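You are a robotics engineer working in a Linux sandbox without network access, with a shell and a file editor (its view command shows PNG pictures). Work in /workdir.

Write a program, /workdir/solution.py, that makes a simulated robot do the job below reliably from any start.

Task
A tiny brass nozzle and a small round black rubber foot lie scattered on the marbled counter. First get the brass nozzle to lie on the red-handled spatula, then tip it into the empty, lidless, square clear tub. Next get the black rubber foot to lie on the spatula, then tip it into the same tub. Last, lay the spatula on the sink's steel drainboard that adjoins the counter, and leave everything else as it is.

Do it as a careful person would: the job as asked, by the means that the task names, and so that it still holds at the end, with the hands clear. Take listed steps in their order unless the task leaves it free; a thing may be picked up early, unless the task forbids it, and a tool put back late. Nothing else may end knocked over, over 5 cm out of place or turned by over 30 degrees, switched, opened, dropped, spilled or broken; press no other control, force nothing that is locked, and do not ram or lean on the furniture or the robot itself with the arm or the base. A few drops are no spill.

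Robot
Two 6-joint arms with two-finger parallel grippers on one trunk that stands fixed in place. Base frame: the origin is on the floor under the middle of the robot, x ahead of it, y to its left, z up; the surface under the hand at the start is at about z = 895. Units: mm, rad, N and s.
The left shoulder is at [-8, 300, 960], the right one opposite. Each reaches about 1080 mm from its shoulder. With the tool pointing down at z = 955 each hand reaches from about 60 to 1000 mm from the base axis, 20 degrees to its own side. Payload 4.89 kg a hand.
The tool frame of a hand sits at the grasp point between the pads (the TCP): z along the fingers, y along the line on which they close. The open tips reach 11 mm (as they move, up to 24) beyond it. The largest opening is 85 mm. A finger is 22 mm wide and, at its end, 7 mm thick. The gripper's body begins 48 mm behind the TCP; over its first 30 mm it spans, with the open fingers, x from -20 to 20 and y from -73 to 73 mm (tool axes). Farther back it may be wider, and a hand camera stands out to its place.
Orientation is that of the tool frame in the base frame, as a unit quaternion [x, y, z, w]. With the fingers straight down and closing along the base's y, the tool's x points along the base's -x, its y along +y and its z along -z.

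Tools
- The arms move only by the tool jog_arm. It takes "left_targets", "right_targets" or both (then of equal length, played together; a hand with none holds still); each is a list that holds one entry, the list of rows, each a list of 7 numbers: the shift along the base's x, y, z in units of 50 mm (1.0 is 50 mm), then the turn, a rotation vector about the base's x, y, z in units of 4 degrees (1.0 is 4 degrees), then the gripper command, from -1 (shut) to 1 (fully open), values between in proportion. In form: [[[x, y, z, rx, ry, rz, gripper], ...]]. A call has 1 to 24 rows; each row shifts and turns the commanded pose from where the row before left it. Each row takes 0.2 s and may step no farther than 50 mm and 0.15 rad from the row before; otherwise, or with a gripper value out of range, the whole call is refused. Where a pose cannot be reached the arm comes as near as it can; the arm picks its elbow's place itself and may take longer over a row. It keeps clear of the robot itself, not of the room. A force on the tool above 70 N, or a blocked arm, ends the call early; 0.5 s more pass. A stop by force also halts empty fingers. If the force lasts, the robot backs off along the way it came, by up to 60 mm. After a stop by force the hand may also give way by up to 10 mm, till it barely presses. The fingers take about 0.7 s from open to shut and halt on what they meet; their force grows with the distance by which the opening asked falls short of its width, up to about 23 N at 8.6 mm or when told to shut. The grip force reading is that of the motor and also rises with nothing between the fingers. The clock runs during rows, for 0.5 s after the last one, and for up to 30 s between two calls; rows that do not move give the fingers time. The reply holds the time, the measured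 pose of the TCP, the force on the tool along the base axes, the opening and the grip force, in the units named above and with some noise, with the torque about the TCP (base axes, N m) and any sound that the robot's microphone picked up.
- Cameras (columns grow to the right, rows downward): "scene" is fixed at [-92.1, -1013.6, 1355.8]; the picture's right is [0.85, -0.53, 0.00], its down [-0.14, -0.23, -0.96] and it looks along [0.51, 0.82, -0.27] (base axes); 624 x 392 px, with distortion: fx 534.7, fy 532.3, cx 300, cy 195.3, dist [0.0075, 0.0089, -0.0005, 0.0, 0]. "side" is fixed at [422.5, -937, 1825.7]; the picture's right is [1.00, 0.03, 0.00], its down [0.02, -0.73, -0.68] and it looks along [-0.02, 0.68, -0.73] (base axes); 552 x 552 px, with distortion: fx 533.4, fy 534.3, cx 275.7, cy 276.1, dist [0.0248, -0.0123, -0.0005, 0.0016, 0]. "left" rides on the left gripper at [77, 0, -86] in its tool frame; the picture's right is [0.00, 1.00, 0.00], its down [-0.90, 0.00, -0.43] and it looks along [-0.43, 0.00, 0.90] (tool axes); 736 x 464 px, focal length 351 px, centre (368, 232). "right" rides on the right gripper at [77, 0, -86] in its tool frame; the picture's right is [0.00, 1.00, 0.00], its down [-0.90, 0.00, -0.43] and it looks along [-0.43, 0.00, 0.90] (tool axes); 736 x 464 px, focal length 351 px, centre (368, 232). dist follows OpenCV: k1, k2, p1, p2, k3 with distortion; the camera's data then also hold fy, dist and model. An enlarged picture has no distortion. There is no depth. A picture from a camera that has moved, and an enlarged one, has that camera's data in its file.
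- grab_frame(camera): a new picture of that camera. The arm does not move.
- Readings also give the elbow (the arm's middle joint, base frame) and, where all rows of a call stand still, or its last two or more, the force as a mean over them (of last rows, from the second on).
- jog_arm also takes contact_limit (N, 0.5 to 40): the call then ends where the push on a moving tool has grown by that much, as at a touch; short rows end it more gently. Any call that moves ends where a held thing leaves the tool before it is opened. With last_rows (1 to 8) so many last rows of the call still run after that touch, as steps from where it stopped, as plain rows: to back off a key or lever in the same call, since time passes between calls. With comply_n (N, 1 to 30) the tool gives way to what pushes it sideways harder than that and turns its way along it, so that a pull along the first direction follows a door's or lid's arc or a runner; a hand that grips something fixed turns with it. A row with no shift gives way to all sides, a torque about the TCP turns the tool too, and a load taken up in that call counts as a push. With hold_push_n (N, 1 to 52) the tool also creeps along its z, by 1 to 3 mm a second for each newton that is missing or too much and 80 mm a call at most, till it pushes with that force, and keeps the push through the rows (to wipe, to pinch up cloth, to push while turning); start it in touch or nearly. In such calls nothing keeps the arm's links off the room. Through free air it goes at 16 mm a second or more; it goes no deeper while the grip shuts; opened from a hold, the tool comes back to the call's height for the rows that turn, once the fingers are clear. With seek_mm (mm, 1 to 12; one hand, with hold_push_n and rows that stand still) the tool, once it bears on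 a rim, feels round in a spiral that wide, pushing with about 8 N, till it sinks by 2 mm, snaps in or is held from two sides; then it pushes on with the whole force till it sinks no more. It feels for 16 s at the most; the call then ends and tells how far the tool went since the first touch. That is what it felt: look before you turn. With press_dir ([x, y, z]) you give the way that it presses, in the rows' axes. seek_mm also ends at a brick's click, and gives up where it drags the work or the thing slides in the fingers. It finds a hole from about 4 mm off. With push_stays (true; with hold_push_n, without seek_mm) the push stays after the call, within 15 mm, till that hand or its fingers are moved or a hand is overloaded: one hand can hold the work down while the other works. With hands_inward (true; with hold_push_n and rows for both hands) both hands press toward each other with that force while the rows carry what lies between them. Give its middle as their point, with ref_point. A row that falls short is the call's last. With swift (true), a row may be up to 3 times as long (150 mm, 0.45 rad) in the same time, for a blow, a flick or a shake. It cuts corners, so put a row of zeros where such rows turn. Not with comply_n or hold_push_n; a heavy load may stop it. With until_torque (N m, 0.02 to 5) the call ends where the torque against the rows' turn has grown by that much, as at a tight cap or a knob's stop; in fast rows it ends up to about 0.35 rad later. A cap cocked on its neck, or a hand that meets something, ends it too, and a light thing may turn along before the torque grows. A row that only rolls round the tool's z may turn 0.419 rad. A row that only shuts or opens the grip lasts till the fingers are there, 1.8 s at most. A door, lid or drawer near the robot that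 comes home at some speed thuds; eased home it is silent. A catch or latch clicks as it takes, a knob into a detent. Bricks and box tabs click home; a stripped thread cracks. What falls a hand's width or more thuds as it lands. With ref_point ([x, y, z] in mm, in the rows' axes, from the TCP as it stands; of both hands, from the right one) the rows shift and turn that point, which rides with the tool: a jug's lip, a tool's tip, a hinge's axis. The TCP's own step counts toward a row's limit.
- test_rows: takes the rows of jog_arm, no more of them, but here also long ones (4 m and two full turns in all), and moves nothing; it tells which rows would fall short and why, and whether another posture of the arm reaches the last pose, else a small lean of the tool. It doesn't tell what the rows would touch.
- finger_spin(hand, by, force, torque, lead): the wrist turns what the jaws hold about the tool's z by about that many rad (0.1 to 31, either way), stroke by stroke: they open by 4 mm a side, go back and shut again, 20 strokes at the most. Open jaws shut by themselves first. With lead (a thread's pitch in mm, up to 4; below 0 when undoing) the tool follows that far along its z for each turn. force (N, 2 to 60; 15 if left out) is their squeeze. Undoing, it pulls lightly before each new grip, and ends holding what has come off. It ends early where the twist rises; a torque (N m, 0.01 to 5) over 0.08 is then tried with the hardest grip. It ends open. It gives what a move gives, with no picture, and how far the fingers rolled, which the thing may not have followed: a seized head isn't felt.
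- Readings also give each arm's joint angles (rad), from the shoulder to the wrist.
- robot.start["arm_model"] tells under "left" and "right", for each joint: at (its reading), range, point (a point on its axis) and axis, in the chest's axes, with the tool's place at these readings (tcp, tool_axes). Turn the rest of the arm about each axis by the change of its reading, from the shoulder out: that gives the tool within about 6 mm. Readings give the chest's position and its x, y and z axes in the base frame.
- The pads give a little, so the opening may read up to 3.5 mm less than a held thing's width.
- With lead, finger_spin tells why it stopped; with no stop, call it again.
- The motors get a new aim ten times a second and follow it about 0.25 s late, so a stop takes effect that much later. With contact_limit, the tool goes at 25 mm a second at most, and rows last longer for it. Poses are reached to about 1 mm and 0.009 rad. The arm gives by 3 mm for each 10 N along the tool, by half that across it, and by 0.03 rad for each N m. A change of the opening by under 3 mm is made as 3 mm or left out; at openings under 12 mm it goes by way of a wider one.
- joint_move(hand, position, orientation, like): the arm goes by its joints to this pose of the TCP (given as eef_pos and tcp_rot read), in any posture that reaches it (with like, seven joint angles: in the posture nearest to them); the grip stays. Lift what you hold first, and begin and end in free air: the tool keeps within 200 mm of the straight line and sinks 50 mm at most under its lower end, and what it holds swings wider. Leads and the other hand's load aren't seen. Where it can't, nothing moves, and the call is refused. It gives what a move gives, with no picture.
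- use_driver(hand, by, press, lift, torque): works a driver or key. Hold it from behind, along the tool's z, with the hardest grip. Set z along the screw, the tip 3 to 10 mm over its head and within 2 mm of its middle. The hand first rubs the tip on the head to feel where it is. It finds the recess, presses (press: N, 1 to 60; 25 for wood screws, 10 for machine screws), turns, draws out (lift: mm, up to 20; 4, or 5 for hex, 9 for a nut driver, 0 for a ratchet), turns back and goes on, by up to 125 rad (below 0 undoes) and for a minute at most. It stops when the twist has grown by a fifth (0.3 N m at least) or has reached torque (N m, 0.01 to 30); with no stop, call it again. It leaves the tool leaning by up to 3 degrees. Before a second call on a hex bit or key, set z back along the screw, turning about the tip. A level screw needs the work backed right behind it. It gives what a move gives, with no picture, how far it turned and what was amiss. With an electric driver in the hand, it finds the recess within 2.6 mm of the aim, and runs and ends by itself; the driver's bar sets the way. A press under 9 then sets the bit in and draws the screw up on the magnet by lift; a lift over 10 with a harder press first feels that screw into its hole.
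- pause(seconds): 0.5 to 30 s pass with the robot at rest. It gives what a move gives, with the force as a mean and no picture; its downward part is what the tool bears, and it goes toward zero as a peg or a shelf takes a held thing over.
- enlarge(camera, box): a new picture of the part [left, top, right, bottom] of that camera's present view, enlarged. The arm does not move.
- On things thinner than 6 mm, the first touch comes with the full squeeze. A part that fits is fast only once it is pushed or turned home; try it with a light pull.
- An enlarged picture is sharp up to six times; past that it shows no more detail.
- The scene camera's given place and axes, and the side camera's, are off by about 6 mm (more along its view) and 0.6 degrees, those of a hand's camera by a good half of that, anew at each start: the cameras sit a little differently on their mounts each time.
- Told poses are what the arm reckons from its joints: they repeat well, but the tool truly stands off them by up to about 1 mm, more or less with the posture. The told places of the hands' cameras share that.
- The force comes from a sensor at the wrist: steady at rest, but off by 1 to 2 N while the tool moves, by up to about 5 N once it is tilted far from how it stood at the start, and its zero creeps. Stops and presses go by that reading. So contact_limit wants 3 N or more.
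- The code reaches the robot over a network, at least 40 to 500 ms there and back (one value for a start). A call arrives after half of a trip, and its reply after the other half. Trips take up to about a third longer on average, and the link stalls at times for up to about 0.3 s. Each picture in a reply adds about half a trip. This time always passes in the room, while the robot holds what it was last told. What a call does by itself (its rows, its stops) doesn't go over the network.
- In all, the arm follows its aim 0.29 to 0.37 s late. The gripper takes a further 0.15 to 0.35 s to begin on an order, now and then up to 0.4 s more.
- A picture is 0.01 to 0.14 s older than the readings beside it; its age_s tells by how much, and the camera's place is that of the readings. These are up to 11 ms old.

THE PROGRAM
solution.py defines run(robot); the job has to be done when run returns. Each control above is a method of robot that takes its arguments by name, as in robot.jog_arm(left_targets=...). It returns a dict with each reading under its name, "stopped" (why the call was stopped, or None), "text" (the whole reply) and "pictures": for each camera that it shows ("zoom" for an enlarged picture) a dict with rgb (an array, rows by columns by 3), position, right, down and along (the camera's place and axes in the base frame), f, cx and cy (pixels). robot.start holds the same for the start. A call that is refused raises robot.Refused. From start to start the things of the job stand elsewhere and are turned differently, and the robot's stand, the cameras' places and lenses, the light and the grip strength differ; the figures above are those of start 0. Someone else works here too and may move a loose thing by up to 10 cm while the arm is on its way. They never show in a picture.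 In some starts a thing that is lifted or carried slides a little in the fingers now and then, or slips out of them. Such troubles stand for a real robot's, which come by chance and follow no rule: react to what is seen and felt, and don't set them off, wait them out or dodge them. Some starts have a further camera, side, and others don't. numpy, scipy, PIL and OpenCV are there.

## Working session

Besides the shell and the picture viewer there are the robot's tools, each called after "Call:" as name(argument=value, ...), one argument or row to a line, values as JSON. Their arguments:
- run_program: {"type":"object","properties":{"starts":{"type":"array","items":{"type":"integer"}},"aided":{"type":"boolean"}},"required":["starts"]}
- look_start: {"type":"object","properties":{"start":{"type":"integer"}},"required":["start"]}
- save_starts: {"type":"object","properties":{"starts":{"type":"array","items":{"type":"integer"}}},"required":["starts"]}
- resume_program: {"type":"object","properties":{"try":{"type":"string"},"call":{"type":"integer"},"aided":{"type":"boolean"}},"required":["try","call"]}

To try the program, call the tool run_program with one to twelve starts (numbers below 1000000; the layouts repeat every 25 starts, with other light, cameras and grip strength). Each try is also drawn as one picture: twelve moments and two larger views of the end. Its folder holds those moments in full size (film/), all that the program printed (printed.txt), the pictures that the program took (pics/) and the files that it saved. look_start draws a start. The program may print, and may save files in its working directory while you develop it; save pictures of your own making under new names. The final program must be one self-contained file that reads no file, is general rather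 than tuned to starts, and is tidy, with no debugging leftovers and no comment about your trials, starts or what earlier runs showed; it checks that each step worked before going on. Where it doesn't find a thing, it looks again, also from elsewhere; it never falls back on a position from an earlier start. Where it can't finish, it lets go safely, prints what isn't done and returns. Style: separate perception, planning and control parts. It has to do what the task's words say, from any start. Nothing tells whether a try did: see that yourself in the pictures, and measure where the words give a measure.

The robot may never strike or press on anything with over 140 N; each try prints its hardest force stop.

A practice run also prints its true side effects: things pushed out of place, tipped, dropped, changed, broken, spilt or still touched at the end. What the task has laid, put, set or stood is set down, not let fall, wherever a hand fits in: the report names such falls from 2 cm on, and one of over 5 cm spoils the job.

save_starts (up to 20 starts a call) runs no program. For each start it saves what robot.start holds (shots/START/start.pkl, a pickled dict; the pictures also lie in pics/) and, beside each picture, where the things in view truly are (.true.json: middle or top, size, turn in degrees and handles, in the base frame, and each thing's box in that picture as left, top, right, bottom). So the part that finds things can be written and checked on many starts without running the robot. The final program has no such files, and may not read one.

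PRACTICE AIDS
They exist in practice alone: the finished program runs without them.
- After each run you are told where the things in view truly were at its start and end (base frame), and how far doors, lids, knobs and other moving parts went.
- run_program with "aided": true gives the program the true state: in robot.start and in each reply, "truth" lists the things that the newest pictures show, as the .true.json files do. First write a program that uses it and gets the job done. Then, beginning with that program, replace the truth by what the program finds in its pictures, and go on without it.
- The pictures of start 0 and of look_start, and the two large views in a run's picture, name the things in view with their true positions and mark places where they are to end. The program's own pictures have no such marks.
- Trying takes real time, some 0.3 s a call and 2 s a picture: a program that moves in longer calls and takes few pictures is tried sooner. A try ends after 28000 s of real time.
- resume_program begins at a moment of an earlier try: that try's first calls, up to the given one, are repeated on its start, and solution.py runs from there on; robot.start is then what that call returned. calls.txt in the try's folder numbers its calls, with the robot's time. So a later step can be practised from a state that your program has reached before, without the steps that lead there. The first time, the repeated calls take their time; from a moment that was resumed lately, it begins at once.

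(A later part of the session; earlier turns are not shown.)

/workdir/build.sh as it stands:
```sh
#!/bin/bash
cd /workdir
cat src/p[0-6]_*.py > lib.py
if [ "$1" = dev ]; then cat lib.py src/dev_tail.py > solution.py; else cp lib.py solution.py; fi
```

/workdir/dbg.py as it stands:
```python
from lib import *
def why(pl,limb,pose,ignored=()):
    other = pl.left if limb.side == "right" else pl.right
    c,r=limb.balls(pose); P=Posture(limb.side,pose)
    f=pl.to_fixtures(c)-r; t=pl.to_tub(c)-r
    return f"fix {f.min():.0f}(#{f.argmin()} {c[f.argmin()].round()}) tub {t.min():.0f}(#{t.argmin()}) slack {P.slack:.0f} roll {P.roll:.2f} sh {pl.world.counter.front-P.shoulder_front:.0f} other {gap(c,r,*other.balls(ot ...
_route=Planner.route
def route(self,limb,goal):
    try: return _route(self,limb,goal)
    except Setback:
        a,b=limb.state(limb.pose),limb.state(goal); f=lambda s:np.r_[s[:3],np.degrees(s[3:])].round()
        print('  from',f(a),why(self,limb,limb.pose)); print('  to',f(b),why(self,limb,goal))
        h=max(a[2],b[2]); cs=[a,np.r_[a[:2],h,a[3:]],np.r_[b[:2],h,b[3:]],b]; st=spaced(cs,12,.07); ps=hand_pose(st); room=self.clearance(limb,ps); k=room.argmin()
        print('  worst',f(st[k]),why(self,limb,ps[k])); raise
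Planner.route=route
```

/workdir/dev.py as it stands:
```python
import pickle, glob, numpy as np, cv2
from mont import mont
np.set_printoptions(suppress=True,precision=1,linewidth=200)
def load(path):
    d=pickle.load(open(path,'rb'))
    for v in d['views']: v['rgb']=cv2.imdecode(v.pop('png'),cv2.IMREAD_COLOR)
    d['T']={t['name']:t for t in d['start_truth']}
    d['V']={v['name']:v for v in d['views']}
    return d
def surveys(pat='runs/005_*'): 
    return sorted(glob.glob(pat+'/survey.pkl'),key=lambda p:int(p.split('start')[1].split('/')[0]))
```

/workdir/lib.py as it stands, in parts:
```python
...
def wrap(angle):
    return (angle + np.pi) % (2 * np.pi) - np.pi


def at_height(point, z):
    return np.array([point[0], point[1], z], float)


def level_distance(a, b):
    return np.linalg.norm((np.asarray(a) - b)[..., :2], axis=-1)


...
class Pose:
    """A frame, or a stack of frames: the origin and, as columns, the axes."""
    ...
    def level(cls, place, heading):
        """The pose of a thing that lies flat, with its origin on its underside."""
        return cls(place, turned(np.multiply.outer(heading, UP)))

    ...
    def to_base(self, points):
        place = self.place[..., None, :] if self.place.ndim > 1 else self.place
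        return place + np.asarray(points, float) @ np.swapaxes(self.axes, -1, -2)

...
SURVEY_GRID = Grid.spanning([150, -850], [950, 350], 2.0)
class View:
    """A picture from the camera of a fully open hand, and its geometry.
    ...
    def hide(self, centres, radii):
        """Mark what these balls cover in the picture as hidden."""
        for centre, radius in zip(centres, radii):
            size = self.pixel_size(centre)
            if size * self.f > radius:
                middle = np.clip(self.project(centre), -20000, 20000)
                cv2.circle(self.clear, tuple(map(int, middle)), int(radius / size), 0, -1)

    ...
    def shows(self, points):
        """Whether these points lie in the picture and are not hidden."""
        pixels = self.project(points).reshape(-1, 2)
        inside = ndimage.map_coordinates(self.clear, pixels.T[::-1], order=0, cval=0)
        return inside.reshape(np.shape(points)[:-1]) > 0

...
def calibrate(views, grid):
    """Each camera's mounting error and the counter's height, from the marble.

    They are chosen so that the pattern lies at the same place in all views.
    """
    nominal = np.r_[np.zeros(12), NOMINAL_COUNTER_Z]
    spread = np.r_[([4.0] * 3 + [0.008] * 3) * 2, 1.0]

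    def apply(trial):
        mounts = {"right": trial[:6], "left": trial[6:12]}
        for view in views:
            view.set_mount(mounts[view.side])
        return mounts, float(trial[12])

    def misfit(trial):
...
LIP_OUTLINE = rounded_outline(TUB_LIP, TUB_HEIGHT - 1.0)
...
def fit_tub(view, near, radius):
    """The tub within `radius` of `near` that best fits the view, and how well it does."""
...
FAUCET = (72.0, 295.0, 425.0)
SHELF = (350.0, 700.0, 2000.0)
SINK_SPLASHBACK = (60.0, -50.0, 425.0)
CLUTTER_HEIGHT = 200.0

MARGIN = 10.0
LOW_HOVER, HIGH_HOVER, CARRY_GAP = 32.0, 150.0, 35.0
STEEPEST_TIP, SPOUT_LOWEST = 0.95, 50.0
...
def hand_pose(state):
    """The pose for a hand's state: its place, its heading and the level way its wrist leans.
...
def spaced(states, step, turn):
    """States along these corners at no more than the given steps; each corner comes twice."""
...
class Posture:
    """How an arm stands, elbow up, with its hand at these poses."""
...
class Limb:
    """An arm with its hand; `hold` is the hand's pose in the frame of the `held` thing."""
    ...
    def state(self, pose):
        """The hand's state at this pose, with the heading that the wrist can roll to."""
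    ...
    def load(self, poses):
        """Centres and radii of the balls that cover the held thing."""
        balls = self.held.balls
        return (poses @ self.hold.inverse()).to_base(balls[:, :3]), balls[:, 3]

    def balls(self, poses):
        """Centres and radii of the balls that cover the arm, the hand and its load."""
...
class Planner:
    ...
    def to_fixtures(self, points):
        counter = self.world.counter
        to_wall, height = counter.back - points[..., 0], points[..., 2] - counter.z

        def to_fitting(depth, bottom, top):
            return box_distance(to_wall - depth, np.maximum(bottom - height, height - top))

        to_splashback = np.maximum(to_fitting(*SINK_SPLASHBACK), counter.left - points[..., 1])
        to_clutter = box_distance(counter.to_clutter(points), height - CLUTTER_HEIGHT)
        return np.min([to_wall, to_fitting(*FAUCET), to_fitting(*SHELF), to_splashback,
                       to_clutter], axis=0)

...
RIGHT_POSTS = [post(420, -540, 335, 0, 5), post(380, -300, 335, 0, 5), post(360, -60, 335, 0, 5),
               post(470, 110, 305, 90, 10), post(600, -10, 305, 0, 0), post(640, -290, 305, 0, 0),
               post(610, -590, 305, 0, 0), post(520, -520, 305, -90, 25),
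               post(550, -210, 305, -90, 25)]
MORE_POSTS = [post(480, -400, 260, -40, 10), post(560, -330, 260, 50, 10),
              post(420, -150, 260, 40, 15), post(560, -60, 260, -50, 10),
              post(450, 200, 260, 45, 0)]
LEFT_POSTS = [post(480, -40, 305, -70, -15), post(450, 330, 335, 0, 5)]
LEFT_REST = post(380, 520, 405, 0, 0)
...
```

View /workdir/start0/pics/000_scene.png

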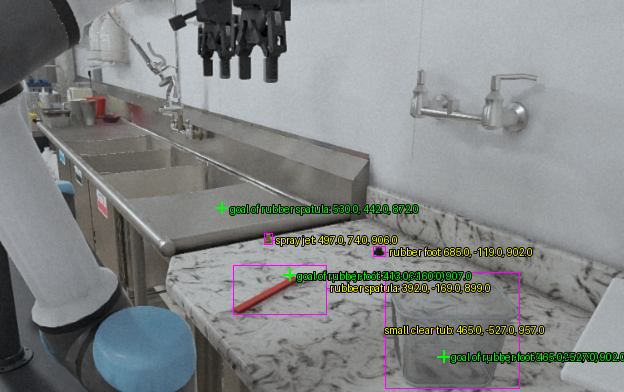

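```bash
cd /workdir && cat > t_elbow.py <<'E'
import re,glob,sys
import numpy as np
from lib import *
np.set_printoptions(suppress=True,precision=0,linewidth=200)
rows=[]
for f in sorted(glob.glob('runs/00[789]_*/log.txt')+glob.glob('runs/01*/log.txt')):
    for l in open(f):
        m=re.match(r'\s+#(\d+) \S+ jog_ ([rl])\d+ \[([^\]]*)\] \[([^\]]*)\]',l)
        if m:
            s=np.r_[np.array(m[3].split(),float),np.radians(np.array(m[4].split(),float))]
            P=Posture('right' if m[2]=='r' else 'left',hand_pose(s))
            rows.append((P.centres[2,0],f.split('/')[1],m[1],m[2],'BLOCK' if 'blocked' in l else '',P.centres[2].round(),P.centres[-1].round()))
rows.sort(key=lambda r:min(r[5][0],r[6][0]))
last=None;n=0
for r in rows:
    k=(r[1],r[4],round(r[0]/6))
    if k!=last and n<45: print(*r[1:]); n+=1
    last=k
E
python3 t_elbow.py
```

```text
008_start2 89 l BLOCK [-175.  275. 1309.] [-182.  409. 1309.]
008_start11 50 r BLOCK [-166. -272. 1315.] [-174. -406. 1315.]
008_start7 50 r  [-173. -327. 1328.] [-148. -459. 1328.]
008_start7 70 r BLOCK [-172. -332. 1331.] [-144. -463. 1331.]
008_start11 66 r BLOCK [-171. -288. 1318.] [-170. -422. 1318.]
008_start11 82 r BLOCK [-171. -287. 1317.] [-171. -421. 1317.]
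008_start11 114 r BLOCK [-171. -289. 1318.] [-169. -423. 1318.]
008_start11 130 r BLOCK [-171. -290. 1318.] [-169. -424. 1318.]
008_start7 55 r BLOCK [-171. -334. 1331.] [-142. -465. 1331.]
008_start7 79 r BLOCK [-171. -334. 1331.] [-143. -464. 1331.]
008_start11 146 r BLOCK [-170. -292. 1320.] [-166. -426. 1320.]
008_start11 179 r  [-170. -294. 1320.] [-166. -427. 1320.]
008_start13 44 r BLOCK [-170. -368. 1338.] [-120. -492. 1338.]
008_start7 41 r BLOCK [-170. -330. 1331.] [-144. -461. 1331.]
008_start13 53 r BLOCK [-169. -359. 1337.] [-124. -486. 1337.]
008_start6 350 l  [-168.  344. 1335.] [-132.  474. 1335.]
008_start13 32 r BLOCK [-164. -362. 1341.] [-117. -487. 1341.]
008_start11 181 r  [-163. -293. 1324.] [-159. -427. 1324.]
008_start13 47 r BLOCK [-163. -362. 1342.] [-114. -487. 1342.]
008_start7 52 r BLOCK [-163. -325. 1334.] [-139. -457. 1334.]
008_start9 81 r  [-125. -227. 1316.] [-163. -355. 1316.]
008_start13 29 r BLOCK [-162. -362. 1342.] [-114. -487. 1342.]
008_start7 47 r BLOCK [-162. -325. 1335.] [-137. -457. 1335.]
008_start11 184 r BLOCK [-161. -292. 1325.] [-157. -426. 1325.]
008_start13 56 r BLOCK [-161. -364. 1343.] [-111. -488. 1343.]
008_start7 58 r BLOCK [-161. -329. 1336.] [-134. -460. 1336.]
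008_start9 79 r  [-124. -229. 1318.] [-160. -358. 1318.]
008_start11 185 r BLOCK [-159. -293. 1327.] [-155. -427. 1327.]
008_start11 186 r BLOCK [-159. -292. 1327.] [-155. -426. 1327.]
008_start11 180 r BLOCK [-158. -292. 1327.] [-154. -426. 1327.]
007_start0 108 r  [-156. -286. 1326.] [-156. -420. 1326.]
008_start6 34 r  [-152. -379. 1350.] [ -90. -498. 1350.]
008_start11 104 r  [-151. -367. 1349.] [ -96. -490. 1349.]
008_start6 26 r  [-150. -377. 1351.] [ -89. -497. 1351.]
008_start10 26 r  [-141. -273. 1330.] [-149. -407. 1330.]
008_start11 120 r  [-149. -366. 1350.] [ -95. -489. 1350.]
007_start0 49 r  [ -88. -196. 1316.] [-148. -316. 1316.]
008_start11 72 r  [-148. -366. 1350.] [ -94. -489. 1350.]
007_start0 54 r  [ -88. -197. 1316.] [-147. -317. 1316.]
008_start5 26 r  [-146. -351. 1349.] [-101. -477. 1349.]
008_start9 73 r  [-127. -259. 1331.] [-145. -392. 1331.]
008_start9 74 r  [-108. -232. 1328.] [-145. -361. 1328.]
008_start7 37 r  [-136. -290. 1338.] [-134. -424. 1338.]
008_start7 34 r  [-133. -289. 1340.] [-131. -423. 1340.]
008_start9 65 r  [-132. -318. 1349.] [-108. -450. 1349.]
```

```bash
cd /workdir && python3 - <<'E'
import re
p='src/p4_plan.py'; s=open(p).read()
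s=s.replace("""CLUTTER_HEIGHT = 200.0
""","""CLUTTER_HEIGHT = 200.0
# How far behind the counter's front the room is free for the elbows.
AISLE = 440.0
""")
s=s.replace("""        return np.min([to_wall, to_fitting(*FAUCET), to_fitting(*SHELF), to_splashback,
                       to_clutter], axis=0)""","""        return np.min([to_wall, to_fitting(*FAUCET), to_fitting(*SHELF), to_splashback,
                       to_clutter, points[..., 0] - counter.front + AISLE], axis=0)""")
open(p,'w').write(s)
E
./build.sh dev; python3 t_plan.py 2>&1 | cut -c1-330; python3 - <<'E'
from lib import *
np.set_printoptions(suppress=True,precision=0,linewidth=200)
for side,ps in (('right',RIGHT_POSTS+MORE_POSTS),('left',LEFT_POSTS+[LEFT_REST])):
    for p in ps: print(side,p.place,Posture(side,p).centres[:,0].min().round())
import pickle,glob
for f in sorted(glob.glob('shots/*/start.pkl')):
    d=pickle.load(open(f,'rb')); o=[]
    for side,goal in (('right',RIGHT_POSTS[0]),('left',LEFT_POSTS[0])):
        l=Limb(side,Pose(d[side+'_eef_pos'],Rotation.from_quat(d[side+'_tcp_rot']).as_matrix()))
        ps=hand_pose(spaced([l.state(l.pose),l.state(goal)],12,.07)); x=Posture(side,ps).centres[...,0].min(axis=-1); o+=[x[0].round(),x.min().round()]
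    print(f,o,end='; ')
E
```

```text
0 tip h-60 end[ 27. -47.] z[148. 128. 107.  84.] L[ 569. -180. 1203.] tip h-60 end[ 27. -47.] z[148. 128. 107.  84.] L[ 569. -180. 1203.] board[540. 315.]20 3.9
1 tip h60 end[27. 47.] z[148. 128. 113.  84.] L[ 465. -180. 1205.] tip h60 end[27. 47.] z[148. 128. 113.  84.] L[ 465. -180. 1205.] board[540. 267.]160 3.9
2 tip h-90 end[ -0. -54.] z[148. 134. 119.  84.] L[ 369. -180. 1153.] lean(rubber f [-6. -6.]) tip h-60 end[ 27. -47.] z[148. 134. 122.  84.] L[ 369.   30. 1203.] board[542. 302.]0 4.0
3 stage[ 586. -240.]-60 tip h-90 end[ -0. -54.] z[148. 128. 113.  84.] L[ 469.  100. 1203.] tip h-90 end[ -0. -54.] z[148. 128. 113.  84.] L[ 469.  100. 1203.] board[540. 315.]20 3.6
4 tip h-90 end[ -0. -54.] z[148. 128. 113.  84.] L[ 469. -180. 1203.] tip h-90 end[ -0. -54.] z[148. 128. 113.  84.] L[ 469. -180. 1203.] board[542. 302.]0 2.8
5 tip h-45 end[ 38. -38.] z[148. 134. 119.  84.] L[ 569. -180. 1203.] tip h-45 end[ 38. -38.] z[148. 134. 119.  84.] L[ 569. -180. 1203.] board[509. 351.]40 3.3
6 tip h-45 end[ 14. -53.] z[148. 136. 129.  98.] L[ 569.  380. 1153.] tip h-45 end[ 14. -53.] z[148. 136. 129.  98.] L[ 569.  380. 1153.] board[542. 302.]0 3.5
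7 stage[ 466. -320.]-150 tip h75 end[14. 53.] z[148. 128. 110.  84.] L[ 569.  170. 1203.] tip h90 end[ 0. 54.] z[148. 131. 119.  84.] L[ 469.  170. 1203.] board[439. 388.]80 4.0
8 stage[ 586. -280.]90 tip h-75 end[ 14. -53.] z[148. 128. 110.  84.] L[ 569. -250. 1153.] tip h-75 end[ 14. -53.] z[148. 128. 110.  84.] L[ 569. -250. 1153.] board[540. 315.]20 4.0
9 FAIL there is no room over the blade pick(part); put(pl.blade_spot()); travel(R,pl.vantage(part)); travel(R,pl.vantag
10 tip h45 end[14. 53.] z[148. 136. 129. 107.] L[ 465. -180. 1205.] lean(rubber f [-5.  7.]) tip h45 end[14. 53.] z[148. 136. 129. 107.] L[ 465. -180. 1205.] board[511. 340.]80 3.2
11 FAIL there is no room over the blade pick(part); put(pl.blade_spot()); travel(R,pl.vantage(part)); travel(R,pl.vantag
12 tip h45 end[14. 53.] z[148. 136. 129.  98.] L[ 569.  -40. 1153.] lean(rubber f [-8.  3.]) tip h45 end[14. 53.] z[148. 136. 129.  98.] L[ 569.  -40. 1153.] board[439. 388.]80 3.4
13 lean(spatula [11.  3.]) stage[ 346. -240.]-30 tip h15 end[38. 38.] z[148. 139. 129. 107.] L[ 569.  100. 1203.] lean(rubber f [-9.  1.]) tip h60 end[27. 47.] z[148. 134. 119.  84.] L[ 469.  -40. 1203.] board[439. 388.]80 3.8
14 tip h-75 end[ 14. -53.] z[148. 134. 119.  84.] L[ 469.  380. 1203.] tip h-75 end[ 14. -53.] z[148. 134. 119.  84.] L[ 469.  380. 1203.] board[542. 302.]0 3.4
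15 tip h-45 end[ 38. -38.] z[148. 128. 104.  84.] L[ 469. -250. 1203.] tip h-45 end[ 38. -38.] z[148. 128. 104.  84.] L[ 469. -250. 1203.] board[509. 351.]40 3.4
16 stage[386.  -0.]-120 tip h-90 end[ -0. -54.] z[148. 131. 113.  84.] L[ 369.   30. 1203.] lean(rubber f [-6.  6.]) tip h-105 end[-14. -53.] z[148. 128. 107.  84.] L[ 369.  -40. 1203.] board[542. 302.]-0 4.6
17 tip h45 end[14. 53.] z[148. 136. 126.  95.] L[ 565.  -40. 1205.] tip h45 end[14. 53.] z[148. 136. 126.  95.] L[ 565.  -40. 1205.] board[497. 340.]100 4.2
18 tip h45 end[-14.  53.] z[148. 137. 126. 115.] L[ 667.  240. 1153.] tip h30 end[ 0. 54.] z[148. 137. 129. 121.] L[ 667.  240. 1153.] board[516. 353.]20 4.0
19 stage[346.   0.]-30 tip h-60 end[ 27. -47.] z[148. 131. 113.  84.] L[ 369.   30. 1153.] tip h-60 end[ 27. -47.] z[148. 131. 113.  84.] L[ 369.   30. 1153.] board[540. 315.]20 4.4
20 stage[626. -48.]180 tip h-60 end[ -0. -54.] z[148. 139. 132. 107.] L[ 365. -180. 1205.] tip h-45 end[ 14. -53.] z[148. 136. 126. 101.] L[ 565.   30. 1205.] board[542. 254.]0 3.7
21 tip h-75 end[ 14. -53.] z[148. 131. 119.  84.] L[ 569. -180. 1153.] tip h-75 end[ 14. -53.] z[148. 131. 119.  84.] L[ 569. -180. 1153.] board[540. 315.]20 3.6
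22 stage[ 546. -120.]60 tip h-45 end[ 14. -53.] z[148. 133. 123.  92.] L[ 369. -180. 1203.] lean(rubber f [-4. 18.]) tip h-45 end[ 14. -53.] z[148. 133. 123.  92.] L[ 369. -180. 1203.] board[542. 302.]0 3.3
23 tip h-45 end[ 38. -38.] z[148. 134. 119.  84.] L[ 569. -250. 1153.] lean(rubber f [-8. -2.]) tip h-45 end[ 38. -38.] z[148. 134. 119.  84.] L[ 569. -250. 1153.] board[509. 351.]40 3.5
24 lean(spatula [-10. -22.]) stage[426. -40.]-90 tip h-75 end[ 14. -53.] z[148. 128. 107.  84.] L[ 469.  170. 1203.] tip h-60 end[ 27. -47.] z[148. 131. 116.  84.] L[ 569.  -40. 1153.] board[542. 302.]0 5.3
right [ 420. -540. 1230.] -21.0
right [ 380. -300. 1230.] -78.0
right [ 360.  -60. 1230.] -26.0
right [ 470.  110. 1200.] 48.0
right [ 600.  -10. 1200.] 85.0
right [ 640. -290. 1200.] 107.0
right [ 610. -590. 1200.] 123.0
right [ 520. -520. 1200.] 61.0
right [ 550. -210. 1200.] 53.0
right [ 480. -400. 1155.] 5.0
right [ 560. -330. 1155.] 80.0
right [ 420. -150. 1155.] 13.0
right [ 560.  -60. 1155.] 70.0
right [ 450.  200. 1155.] 42.0
left [ 480.  -40. 1200.] 16.0
left [ 450.  330. 1230.] -19.0
left [ 380.  520. 1300.] -46.0
shots/0/start.pkl [np.float64(-108.0), np.float64(-108.0), np.float64(-19.0), np.float64(-19.0)]; shots/1/start.pkl [np.float64(-85.0), np.float64(-85.0), np.float64(-5.0), np.float64(-5.0)]; shots/10/start.pkl [np.float64(-67.0), np.float64(-73.0), np.float64(13.0), np.float64(13.0)]; shots/11/start.pkl [np.float64(-89.0), np.float64(-91.0), np.float64(-31.0), np.float64(-31.0)]; shots/12/start.pkl [np.float64(-55.0), np.float64(-65.0), np.float64(-28.0), np.float64(-28.0)]; shots/13/start.pkl [np.float64(-89.0), np.float64(-92.0), np.float64(-52.0), np.float64(-52.0)]; shots/14/start.pkl [np.float64(-33.0), np.float64(-43.0), np.float64(-10.0), np.float64(-10.0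)]; shots/15/start.pkl [np.float64(-41.0), np.float64(-47.0), np.float64(-5.0), np.float64(-5.0)]; shots/16/start.pkl [np.float64(-56.0), np.float64(-76.0), np.float64(-89.0), np.float64(-89.0)]; shots/17/start.pkl [np.float64(-57.0), np.float64(-57.0), np.float64(-26.0), np.float64(-26.0)]; shots/18/start.pkl [np.float64(-98.0), np.float64(-99.0), np.float64(-58.0), np.float64(-58.0)]; shots/19/start.pkl [np.float64(-61.0), np.float64(-78.0), np.float64(-44.0), np.float64(-44.0)]; shots/2/start.pkl [np.float64(-42.0), np.float64(-58.0), np.float64(-13.0), np.float64(-13.0)]; shots/20/start.pkl [np.float64(12.0), np.float64(-32.0), np.float64(-44.0), np.float64(-44.0)]; shots/21/start.pkl [np.float64(-54.0), np.float64(-64.0), np.float64(-12.0), np.float64(-12.0)]; shots/22/start.pkl [np.float64(-19.0), np.float64(-52.0), np.float64(-47.0), np.float64(-47.0)]; shots/23/start.pkl [np.float64(-70.0), np.float64(-78.0), np.float64(-47.0), np.float64(-47.0)]; shots/24/start.pkl [np.float64(-49.0), np.float64(-52.0), np.float64(-21.0), np.float64(-21.0)]; shots/3/start.pkl [np.float64(-32.0), np.float64(-43.0), np.float64(-54.0), np.float64(-54.0)]; shots/4/start.pkl [np.float64(-65.0), np.float64(-72.0), np.float64(10.0), np.float64(10.0)]; shots/5/start.pkl [np.float64(-26.0), np.float64(-41.0), np.float64(3.0), np.float64(3.0)]; shots/6/start.pkl [np.float64(-28.0), np.float64(-42.0), np.float64(-40.0), np.float64(-40.0)]; shots/7/start.pkl [np.float64(-42.0), np.float64(-72.0), np.float64(-46.0), np.float64(-46.0)]; shots/8/start.pkl [np.float64(-58.0), np.float64(-58.0), np.float64(-16.0), np.float64(-16.0)]; shots/9/start.pkl [np.float64(-53.0), np.float64(-64.0), np.float64(-2.0), np.float64(-2.0)]; 
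```

```bash
cd /workdir && for f in runs/00[78]_*/log.txt; do echo -n "$f: z=$(grep -m1 'sight' $f | sed 's/.*\[\(.*\)\].*/\1/' | awk '{print $3}') "; grep -E "^ touch" $f | sed 's/ touch *-> //' | awk '{printf "%.1f ", $1}'; echo; done; grep -B3 -A3 "left the tool" runs/008_start8/log.txt | cut -c1-200 | head -60
```

```text
runs/007_start0/log.txt: z=892.4 2.8 2.4 2.8 2.9 2.7 2.6 2.5 2.5 2.7 2.8 
runs/007_start1/log.txt: z=895.3 0.2 -0.1 0.2 0.2 0.5 0.2 0.2 0.4 0.1 0.3 
runs/008_start10/log.txt: z=897.4 -2.3 -2.4 -2.1 -2.2 -2.5 -2.4 -2.4 -2.4 -2.4 -2.4 
runs/008_start11/log.txt: z=894.9 0.7 1.1 0.4 0.4 0.5 1.8 0.3 0.4 0.5 0.4 0.4 3.2 0.5 0.6 0.5 0.5 0.2 0.0 0.4 
runs/008_start12/log.txt: z=895.5 -0.1 -0.0 -0.3 0.1 -0.1 -0.3 -0.2 18.2 -0.0 -0.2 7.0 
runs/008_start13/log.txt: z=896.9 
runs/008_start2/log.txt: z=893.6 1.6 1.4 1.2 2.8 1.1 1.2 1.1 1.0 1.4 1.6 1.3 1.0 1.2 
runs/008_start3/log.txt: z=893.9 1.3 1.4 1.0 0.8 1.1 1.2 1.2 1.1 1.1 1.0 1.1 1.7 
runs/008_start4/log.txt: z=896.2 -0.8 -0.7 -0.8 -0.5 -1.1 -1.1 -0.8 -1.1 0.2 
runs/008_start5/log.txt: z=895.5 -0.4 -0.4 -0.5 -0.4 -0.4 -0.3 -0.3 -0.3 -0.6 -0.6 
runs/008_start6/log.txt: z=893.5 1.5 1.5 1.3 1.1 1.1 1.3 1.5 1.7 1.6 1.6 1.3 1.4 1.1 1.2 1.2 1.3 1.2 1.1 1.0 0.8 1.4 1.3 1.5 1.4 1.5 1.7 
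runs/008_start7/log.txt: z=896.5 -0.7 -0.9 
runs/008_start8/log.txt: z=897.7 -2.9 -2.8 -2.7 0.0 -0.1 -3.0 -2.7 -2.6 0.0 0.2 -2.8 -2.7 -2.7 -2.6 -2.7 -2.3 
runs/008_start9/log.txt: z=895.3 -0.1 -0.3 -0.1 0.2 -0.4 0.1 -0.1 -0.2 -0.0 0.1 
  #47 90.7 jog_ r1 [538.7  -0.3 928. ] [120   0   0] w38.0 F[-0.3, -0.2, -0.3] M[0.03, -0.04, -0.01]  |  
  #48 92.2 jog_ r1 [538.7  -0.3 928. ] [120   0   0] w10.9 F[0.0, -0.3, -0.2] M[0.04, -0.01, 0.0]  |  
put [ 621.4 -154.6  938.7] -74.7
  #49 93.7 jog_ r11 [548.3 -20.5 959.4] [118   0  -1] w0.0 F[-0.4, 0.0, 0.2] M[-0.02, -0.04, 0.0] stopped in row 5 (right hand): the held thing left the tool; the commanded pose is now the measured on
 put SETBACK the brass nozzle slipped out of the fingers
recover
  #50 95.2 jog_ r1 [548.5 -20.9 959.4] [118   0   0] w40.0 F[-0.6, 0.1, -0.1] M[-0.02, -0.08, -0.01]  |  
--
  #75 135.6 jog_ r1 [ 621.7 -288.7  924. ] [90  0  0] w34.3 F[-0.1, -0.2, -0.2] M[0.04, -0.02, -0.03]  |  
  #76 136.5 jog_ r1 [ 621.5 -287.7  919. ] [90  0  0] w34.3 F[-0.1, -0.4, 0.5] M[0.06, -0.01, -0.01]  |  
  #77 137.8 jog_ r1 [ 621.5 -287.6  919.2] [90  0  0] w17.9 F[-0.5, 0.0, 0.5] M[-0.01, -0.05, 0.0]  | S[ 621 -242  899   90    0] 
  #78 141.2 jog_ r24 [ 625.8 -241.5 1043.3] [35  0  0] w0.0 F[-0.2, -0.9, -0.1] M[0.12, -0.04, -0.02] stopped in row 14 (right hand): the held thing left the tool; the commanded pose is now the measur
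 tip SETBACK the spatula slipped out of the fingers
recover
  #79 142.7 jog_ r1 [ 625.8 -241.4 1043. ] [35  0  0] w40.0 F[-0.3, -1.0, -0.2] M[0.13, -0.05, -0.01]  |  
--
  #126 229.8 jog_ r1 [ 580.8 -253.3  923.8] [90  0  0] w33.5 F[-0.5, -0.3, 0.2] M[0.05, -0.07, -0.02]  |  
  #127 230.7 jog_ r1 [ 580.7 -253.2  920.2] [90  0  0] w33.5 F[-0.7, -0.4, 0.7] M[0.06, -0.09, -0.01]  |  
  #128 232.0 jog_ r1 [ 580.7 -253.2  920.1] [90  0  0] w17.9 F[-0.4, -0.4, 0.6] M[0.07, -0.04, 0.0]  |  
  #129 233.4 jog_ r24 [ 582.6 -252.5  961. ] [87  0  0] w0.0 F[-0.6, -0.6, 0.0] M[0.09, -0.09, -0.02] stopped in row 4 (right hand): the held thing left the tool; the commanded pose is now the measure
 tip SETBACK the spatula slipped out of the fingers
recover
  #130 234.9 jog_ r1 [ 582.8 -252.6  960.8] [87  0  0] w40.0 F[-0.7, -0.4, -0.2] M[0.07, -0.1, -0.01]  |  
--
  #145 261.0 jog_ r1 [ 581.6 -255.1  923.6] [90  0  0] w34.1 F[-0.5, -0.1, 0.0] M[0.02, -0.06, -0.03]  |  
  #146 261.9 jog_ r1 [ 581.5 -254.1  920.4] [90  0  0] w34.1 F[-0.9, -0.4, 0.6] M[0.05, -0.12, -0.01]  |  
  #147 263.2 jog_ r1 [ 581.5 -254.2  920.5] [89  0  0] w17.9 F[-0.9, -0.4, 0.3] M[0.03, -0.13, 0.0]  | N[ 584 -109  911  139  103] S[ 582 -209  899   89    0] 
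  #148 265.4 jog_ r24 [ 593.9 -245.9  986.5] [70  0  0] w0.0 F[-0.7, -0.4, 0.0] M[0.06, -0.1, -0.03] stopped in row 7 (right hand): the held thing left the tool; the commanded pose is now the measured
 tip SETBACK the spatula slipped out of the fingers
recover
  #149 266.9 jog_ r1 [ 593.8 -246.1  986.5] [70  0  0] w40.0 F[-0.5, -0.3, 0.0] M[0.04, -0.08, -0.02]  | N[ 648 -108  903   68  103] 
```

```bash
cd /workdir && for s in 2 4 11 12; do echo == $s; grep -B3 -A0 "left the tool" runs/008_start$s/log.txt | cut -c1-190; done; echo; grep -B6 -A12 "touch *-> 18" runs/008_start12/log.txt | cut -c1-200;  grep -B8 -A5 "touch *-> 7" runs/008_start12/log.txt | cut -c1-200
```

```text
== 2
  #141 295.8 jog_ r1 [ 558.3 -193.4  919.8] [-150    0    0] w34.0 F[0.6, -0.4, 1.0] M[0.05, 0.09, -0.01]  |  
  #142 297.6 jog_ r1 [ 558.3 -193.5  919.7] [-150    0    0] w18.0 F[0.7, -0.5, 1.1] M[0.05, 0.12, 0.0]  |  
put [498.5 304.1 895.4] -179.9
  #143 301.3 jog_ r24 [541.8 -50.3 952.4] [-107    0    0] w0.0 F[0.9, -0.6, 1.1] M[0.09, 0.11, 0.0] stopped in row 11 (right hand): the held thing left the tool; the commanded pose is now t
== 4
  #101 206.7 jog_ r14 [ 662.2 -271.2 1072.5] [-89   0   0] w17.9 F[0.8, -0.7, -0.8] M[0.14, 0.11, -0.01]  | N[ 660 -490  907  -15  103] S[ 663 -316 1043  -89    5] T[ 664 -431  957 -128    0
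  #102 210.8 jog_ l16 [ 380.1  518.6 1299.4] [0 0 0] w85.3 F[0.2, -0.2, 0.5] M[0.03, 0.05, -0.01]  |  
put [ 546.  -235.7  921. ] 60.4
  #103 212.6 jog_ r12 [ 594.6 -250.9 1071.5] [-107    0    0] w0.0 F[0.8, -0.1, -0.3] M[0.02, 0.1, 0.01] stopped in row 4 (right hand): the held thing left the tool; the commanded pose is no
== 11
== 12
  #110 247.7 jog_ r1 [ 551.1 -455.8  919.3] [121   1   0] w34.1 F[0.0, -0.2, 0.0] M[0.04, 0.0, 0.01]  |  
  #111 249.4 jog_ r1 [ 551.2 -455.8  919.4] [121   1   0] w18.0 F[0.0, 0.0, -0.1] M[-0.02, -0.01, 0.02]  | S[ 528 -415  899  120    0] 
put [518.  292.5 896.4] -159.8
  #112 253.1 jog_ r24 [ 431.3 -413.3  954.1] [94  0  0] w0.0 F[0.8, -0.4, -0.1] M[0.06, 0.09, -0.01] stopped in row 9 (right hand): the held thing left the tool; the commanded pose is now th

  #94 210.3 paus r0 [ 610.1 -354.1 1097.4] [46 13 53] w18.0 F[-0.3, 0.9, -0.4] M[-0.15, -0.02, 0.08]  |  
  #95 214.1 jog_ r14 [ 589.8 -432.5 1071.8] [45  0  0] w18.0 F[0.2, -0.3, -0.7] M[0.01, 0.07, -0.01]  | N[ 736 -311  907   10  103] S[ 623 -399 1046   45    6] T[ 693 -302  957 -147    0] F[ 712 -261 
  #96 217.9 jog_ l14 [ 379.7  519.6 1300.5] [0 0 0] w85.2 F[0.4, 0.5, 0.2] M[-0.06, 0.08, -0.01]  |  
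put [ 551.3 -455.4  919.6] -59.8
  #97 222.3 jog_ r15 [ 550.9 -455.   954.4] [120   0   0] w18.0 F[-0.4, 0.4, -0.5] M[-0.09, -0.08, -0.02]  | S[ 528 -414  929  120    6] 
  #98 224.9 jog_ r24 [ 551.2 -454.7  937.8] [121   0   0] w18.0 F[-0.3, 0.4, -1.1] M[-0.07, -0.07, -0.01] stopped in row 9 (right hand): the force on the tool changed by as much as was asked; the comm
 touch -> 18.152989964532367 
  #99 226.7 jog_ r1 [ 551.2 -455.   937.9] [121   0   0] w34.1 F[-0.3, -0.5, -0.2] M[0.08, -0.06, -0.02]  | S[ 529 -415  899  121    0] 
  #100 227.9 jog_ r1 [ 551.2 -455.   969.6] [121  -1   0] w34.1 F[-0.1, 0.0, -0.9] M[0.0, -0.01, -0.01]  |  
  #101 229.9 jog_ r1 [ 551.  -455.1  969.4] [121   0   0] w85.2 F[0.1, 0.2, -0.3] M[-0.03, 0.01, -0.02]  |  
seek rubber foot
  #102 233.1 jog_ r10 [ 653.3 -259.6 1136.2] [135  -8   8] w85.2 F[0.2, 0.2, -0.8] M[-0.05, 0.01, -0.01]  |  
  #103 233.1 grab r0 [ 653.3 -259.6 1136.2] [135  -8   8] w85.2 F M  |  
 watch_tub -> True [ 694.2 -301.3  895.5] 32.2
 sight rubber foot -> [ 710.  -263.6  895.5] 0.0 
seek spatula
  #104 236.9 jog_ r5 [ 550.8 -455.4 1087.2] [121   0   0] w85.2 F[0.2, 0.4, -0.1] M[-0.05, 0.01, -0.01]  |  
  #105 236.9 grab r0 [ 550.8 -455.4 1087.2] [121   0   0] w85.2 F M  |  
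 watch_tub -> False 
```

```bash
cd /workdir && sed -n '/#85 /,/#112 /p' runs/008_start4/log.txt | cut -c1-210; echo; sed -n '/#84 /,/#95 /p' runs/008_start12/log.txt | cut -c1-230
```

```text
  #85 171.8 grab r0 [ 513.4 -264.4 1074.2] [-150    0    0] w85.3 F M  |  
 watch_tub -> False 
 sight rubber foot -> [ 513.1 -265.3  904.2] 0.0 
  #86 173.1 jog_ r1 [ 513.3 -265.2 1075.6] [-150    0    0] w85.3 F[0.2, -0.4, -0.2] M[0.04, 0.03, -0.01]  |  
  #87 173.1 grab r0 [ 513.3 -265.2 1075.6] [-150    0    0] w85.3 F M  |  
 watch_tub -> False 
 sight rubber foot -> [ 512.9 -265.3  904.2] 0.0 
seek spatula
  #88 174.9 jog_ r3 [ 630.2 -197.8 1068.9] [-150    0    0] w85.3 F[0.6, -0.7, 0.0] M[0.06, 0.07, -0.01]  |  
  #89 174.9 grab r0 [ 630.2 -197.8 1068.9] [-150    0    0] w85.3 F M  |  
 watch_tub -> False 
 sight spatula -> [ 621.5 -202.5  896.2] -149.9 
tip rubber foot
pick spatula
  #90 177.0 jog_ r5 [ 629.8 -197.3  952.1] [-150    0    0] w85.3 F[0.6, -0.2, 0.3] M[0.01, 0.08, 0.02]  |  
  #91 177.0 grab r0 [ 629.8 -197.3  952.1] [-150    0    0] w85.3 F M  |  
 watch_tub -> False 
 sight spatula -> [ 620.2 -203.6  896.2] -149.9 
  #92 181.9 jog_ r20 [ 629.1 -198.6  918.4] [-150    0    0] w34.3 F[0.5, -0.6, 1.0] M[0.05, 0.05, 0.02] stopped in row 20 (right hand): the force on the tool changed by as much as was asked; the commanded pose
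 touch -> -0.8005937763355176 
  #93 182.9 jog_ r1 [ 629.3 -198.8  924.3] [-150    0    0] w34.3 F[0.6, -0.7, 0.2] M[0.1, 0.08, 0.0]  |  
  #94 184.0 jog_ r1 [ 627.8 -198.4  920.2] [-150    0    0] w34.3 F[0.5, -0.2, 0.4] M[0.03, 0.07, 0.01]  |  
  #95 185.6 jog_ r1 [ 627.8 -198.4  920.2] [-150    0    0] w17.9 F[0.4, -0.2, 1.0] M[-0.01, 0.14, 0.01]  | S[ 589 -221  899 -149    0] F[ 513 -265  910  -82    0] 
  #96 190.4 jog_ r19 [ 662.5 -272.4 1072.9] [-90   0   0] w17.9 F[0.4, -0.3, -0.5] M[0.09, 0.07, 0.01]  | S[ 662 -316 1048  -90    5] F[ 661 -406 1051  -22    5] 
check_tub 
  #97 194.6 jog_ l16 [ 465.1 -179.6 1206.8] [-52 -18  23] w85.3 F[-0.7, 0.2, -1.2] M[-0.09, -0.13, 0.0]  |  
  #98 194.6 enla l0 [ 465.1 -179.6 1206.8] [-52 -18  23] w85.3 F M  |  
 watch_tub -> True [ 662.7 -428.7  896.2] 51.8
  #99 201.5 jog_ r23 [ 662.2 -357.  1098.1] [-89   0 -54] w17.9 F[-1.0, 0.7, -0.1] M[-0.12, -0.07, -0.15]  | N[ 660 -491  907  -16  103] S[ 663 -363 1048  -89   59] F[ 618 -454  910   16  120] 
  #100 203.1 paus r0 [ 662.2 -357.  1098.2] [-89   0 -54] w17.9 F[-1.0, 0.6, 0.2] M[-0.14, -0.07, -0.15]  |  
  #101 206.7 jog_ r14 [ 662.2 -271.2 1072.5] [-89   0   0] w17.9 F[0.8, -0.7, -0.8] M[0.14, 0.11, -0.01]  | N[ 660 -490  907  -15  103] S[ 663 -316 1043  -89    5] T[ 664 -431  957 -128    0] F[ 617 -454  910  
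  #102 210.8 jog_ l16 [ 380.1  518.6 1299.4] [0 0 0] w85.3 F[0.2, -0.2, 0.5] M[0.03, 0.05, -0.01]  |  
put [ 546.  -235.7  921. ] 60.4
  #103 212.6 jog_ r12 [ 594.6 -250.9 1071.5] [-107    0    0] w0.0 F[0.8, -0.1, -0.3] M[0.02, 0.1, 0.01] stopped in row 4 (right hand): the held thing left the tool; the commanded pose is now the measured one |
 put SETBACK the spatula slipped out of the fingers
 tip SETBACK the spatula slipped out of the fingers
recover
  #104 214.3 jog_ r1 [ 594.1 -250.6 1071.8] [-107    0    0] w40.0 F[0.6, -0.4, 0.2] M[0.05, 0.08, 0.0]  |  
  #105 215.3 jog_ r1 [ 593.9 -250.3 1103.4] [-107    0    0] w40.0 F[0.2, -0.6, -0.2] M[0.08, 0.03, -0.01]  |  
  #106 216.9 jog_ r1 [ 594.1 -250.4 1103.4] [-107    0    0] w84.8 F[0.3, -0.4, -0.3] M[0.03, 0.05, -0.01]  |  
seek rubber foot
  #107 218.8 jog_ r5 [ 621.5 -470.6 1136.4] [-135   -8   -8] w84.8 F[0.9, -0.4, 0.3] M[0.06, 0.15, 0.04]  |  
  #108 218.8 grab r0 [ 621.5 -470.6 1136.4] [-135   -8   -8] w84.8 F M  |  
 watch_tub -> True [ 662.7 -428.7  896.2] 51.8
 sight rubber foot -> [ 617.8 -455.8  896.2] 0.0 
seek spatula
  #109 221.6 jog_ r6 [ 596.3 -250.2 1069.4] [-107    0    0] w84.8 F[0.6, -0.4, 0.1] M[0.07, 0.06, 0.02]  |  
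  #110 221.6 grab r0 [ 596.3 -250.2 1069.4] [-107    0    0] w84.8 F M  |  
 watch_tub -> False 
 sight spatula -> [ 637.5 -284.1  896.2] -128.0 
pick spatula
  #111 224.1 jog_ r7 [ 661.9 -252.8  951.1] [-128    0    0] w84.8 F[0.6, -0.7, 0.0] M[0.09, 0.06, 0.02]  |  
  #112 224.1 grab r0 [ 661.9 -252.8  951.1] [-128    0    0] w84.8 F M  |  

  #84 183.8 jog_ r5 [ 550.3 -454.8  950.5] [120   0   0] w85.2 F[0.1, -0.2, -0.1] M[0.05, 0.01, 0.0]  |  
  #85 183.8 grab r0 [ 550.3 -454.8  950.5] [120   0   0] w85.2 F M  |  
 watch_tub -> False 
 sight spatula -> [ 544.3 -446.   895.5] 120.0 
  #86 188.8 jog_ r20 [ 549.  -454.4  918.2] [120   0   0] w33.6 F[-0.4, -0.1, 0.4] M[0.04, -0.06, 0.0] stopped in row 18 (right hand): the force on the tool changed by as much as was asked; the commanded pose now lies on the row's
 touch -> -0.24701003546761052 
  #87 190.0 jog_ r1 [ 549.1 -454.3  924.7] [120   0   0] w33.6 F[-0.1, 0.0, -0.4] M[0.01, -0.02, -0.01]  |  
  #88 191.2 jog_ r1 [ 549.5 -455.4  919.1] [120   0   0] w33.6 F[-0.3, -0.2, 0.2] M[0.04, -0.04, 0.0]  |  
  #89 193.0 jog_ r1 [ 549.6 -455.4  919.4] [120   0   0] w18.0 F[-0.1, -0.2, 0.0] M[-0.11, -0.11, 0.0]  | S[ 527 -414  900  120    0] F[ 482 -338  910   69    0] 
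  #90 197.7 jog_ r18 [ 589.4 -430.9 1071.5] [45  0  0] w18.0 F[-0.4, -0.3, -1.1] M[-0.01, -0.01, 0.0]  | S[ 623 -397 1049   45    3] F[ 685 -334 1054   -6    3] 
check_tub 
  #91 201.5 jog_ l14 [ 562.4  -40.5 1155.8] [-63 -15  29] w85.2 F[-0.1, 0.0, -1.3] M[-0.08, -0.03, 0.03]  | S[ 622 -397 1049   45    3] 
  #92 201.5 enla l0 [ 562.4  -40.5 1155.8] [-63 -15  29] w85.2 F M  | S[ 623 -398 1048   45    3] F[ 685 -335 1054   -6    3] 
 watch_tub -> True [ 694.2 -301.3  895.5] 32.2
  #93 208.4 jog_ r23 [ 610.3 -354.1 1097.5] [46 13 53] w18.0 F[-0.4, 0.4, -0.6] M[-0.14, -0.02, 0.09]  | S[ 634 -356 1050   26   60] F[ 714 -260  910  -29  120] 
  #94 210.3 paus r0 [ 610.1 -354.1 1097.4] [46 13 53] w18.0 F[-0.3, 0.9, -0.4] M[-0.15, -0.02, 0.08]  |  
  #95 214.1 jog_ r14 [ 589.8 -432.5 1071.8] [45  0  0] w18.0 F[0.2, -0.3, -0.7] M[0.01, 0.07, -0.01]  | N[ 736 -311  907   10  103] S[ 623 -399 1046   45    6] T[ 693 -302  957 -147    0] F[ 712 -261  910  -29  120] 
```

```bash
cd /workdir && sed -i 's/spread = np.r_\[(\[4.0\] \* 3 + \[0.008\] \* 3) \* 2, 1.0\]/spread = np.r_[([4.0] * 3 + [0.008] * 3) * 2, 0.1]/' src/p1_view.py && ./build.sh dev && cat > t_watch.py <<'E'
import sys
from dev import *
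from lib import *
for path in surveys(sys.argv[1]):
    d=load(path)
    views=[View(v,v['hand'],v['tcp'][1],np.zeros(6)) for v in d['views'][:11]]
    # start views are not in the list; calibrate from the survey alone
    mounts,z=calibrate(views,SURVEY_GRID)
    T=[v['truth']['T'] for v in d['views'] if 'T' in v['truth']][0]
    true=Pose.level(at_height(T,z),np.radians(T[3]))
    out=[]; seen=set()
    for v in d['views'][11:]:
        key=tuple((v['tcp'][0]/30).round())
        if key in seen: continue
        seen.add(key)
        view=View(v,v['hand'],v['tcp'][1],mounts[v['hand']])
        if v['hand']=='left':
            l=Limb('right',Pose(*v['other']),17.0); view.hide(*l.balls(l.pose))
        sh=view.shows(true.to_base(LIP_OUTLINE)).mean()
        if sh<0.5: continue
        tub,score=fit_tub(view,true.place,120.)
        out.append(f"{v['hand'][0]}{v['name']} d{level_distance(view.origin,true.place):.0f} sh{sh:.2f} s{score:.2f} e{level_distance(tub.place,true.place):.1f}/{np.degrees(wrap(2*(tub.heading-true.heading))/2):.0f}")
    print(path.split('/')[1],round(z,1),' | '.join(out))
E
python3 t_watch.py 'runs/00[78]_*'
```

```text
007_start0 894.0 l51 d617 sh1.00 s0.51 e2.9/-1 | r62 d3 sh0.89 s0.97 e0.9/0 | l94 d480 sh1.00 s0.48 e2.7/-0 | r105 d8 sh0.89 s0.94 e0.3/-0
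007_start1 895.0 l53 d366 sh1.00 s0.56 e1.5/-0 | r64 d5 sh1.00 s0.97 e1.1/-0
008_start2 894.1 l51 d448 sh1.00 s0.46 e4.4/-1 | r62 d6 sh0.82 s0.95 e1.2/-0 | r99 d115 sh0.95 s0.92 e1.4/-1 | l119 d446 sh0.84 s0.54 e4.4/0 | r134 d7 sh0.84 s0.94 e1.2/0
008_start3 894.2 l68 d411 sh0.96 s0.33 e2.8/-1 | r79 d5 sh0.79 s0.95 e1.0/-0
008_start4 895.7 l51 d435 sh0.97 s0.49 e4.3/0 | l55 d435 sh1.00 s0.53 e3.6/1 | r66 d5 sh0.86 s0.97 e1.1/1 | r108 d4 sh0.79 s0.95 e1.6/1
008_start5 895.1 l52 d353 sh1.00 s0.55 e1.1/-0 | r63 d5 sh0.91 s0.99 e0.5/-1
008_start6 894.1 l60 d946 sh1.00 s0.60 e10.1/-2 | l68 d632 sh0.79 s0.53 e3.6/0 | r78 d199 sh0.80 s0.89 e1.2/-0 | l95 d631 sh0.74 s0.56 e1.1/-0 | l188 d746 sh0.82 s0.42 e5.4/0 | l380 d459 sh0.62 s0.60 e1.2/-1
008_start7 895.4 
008_start8 896.4 l185 d374 sh1.00 s0.44 e3.5/1 | r196 d5 sh0.91 s0.99 e1.1/-0 | r198 d35 sh0.93 s0.94 e1.3/-0 | r200 d93 sh0.50 s0.92 e2.2/0
008_start9 895.3 l51 d383 sh1.00 s0.62 e2.3/0 | r62 d4 sh0.76 s0.98 e0.4/-0 | r104 d3 sh0.88 s0.99 e0.5/-0
008_start10 896.4 l57 d396 sh1.00 s0.59 e2.8/0 | r68 d1 sh0.88 s0.99 e0.5/0 | r131 d372 sh0.57 s0.77 e1.3/0
008_start11 895.0 
008_start12 895.8 l51 d402 sh1.00 s0.57 e4.0/0 | r62 d4 sh0.95 s0.94 e2.0/-0
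008_start13 896.1 
```

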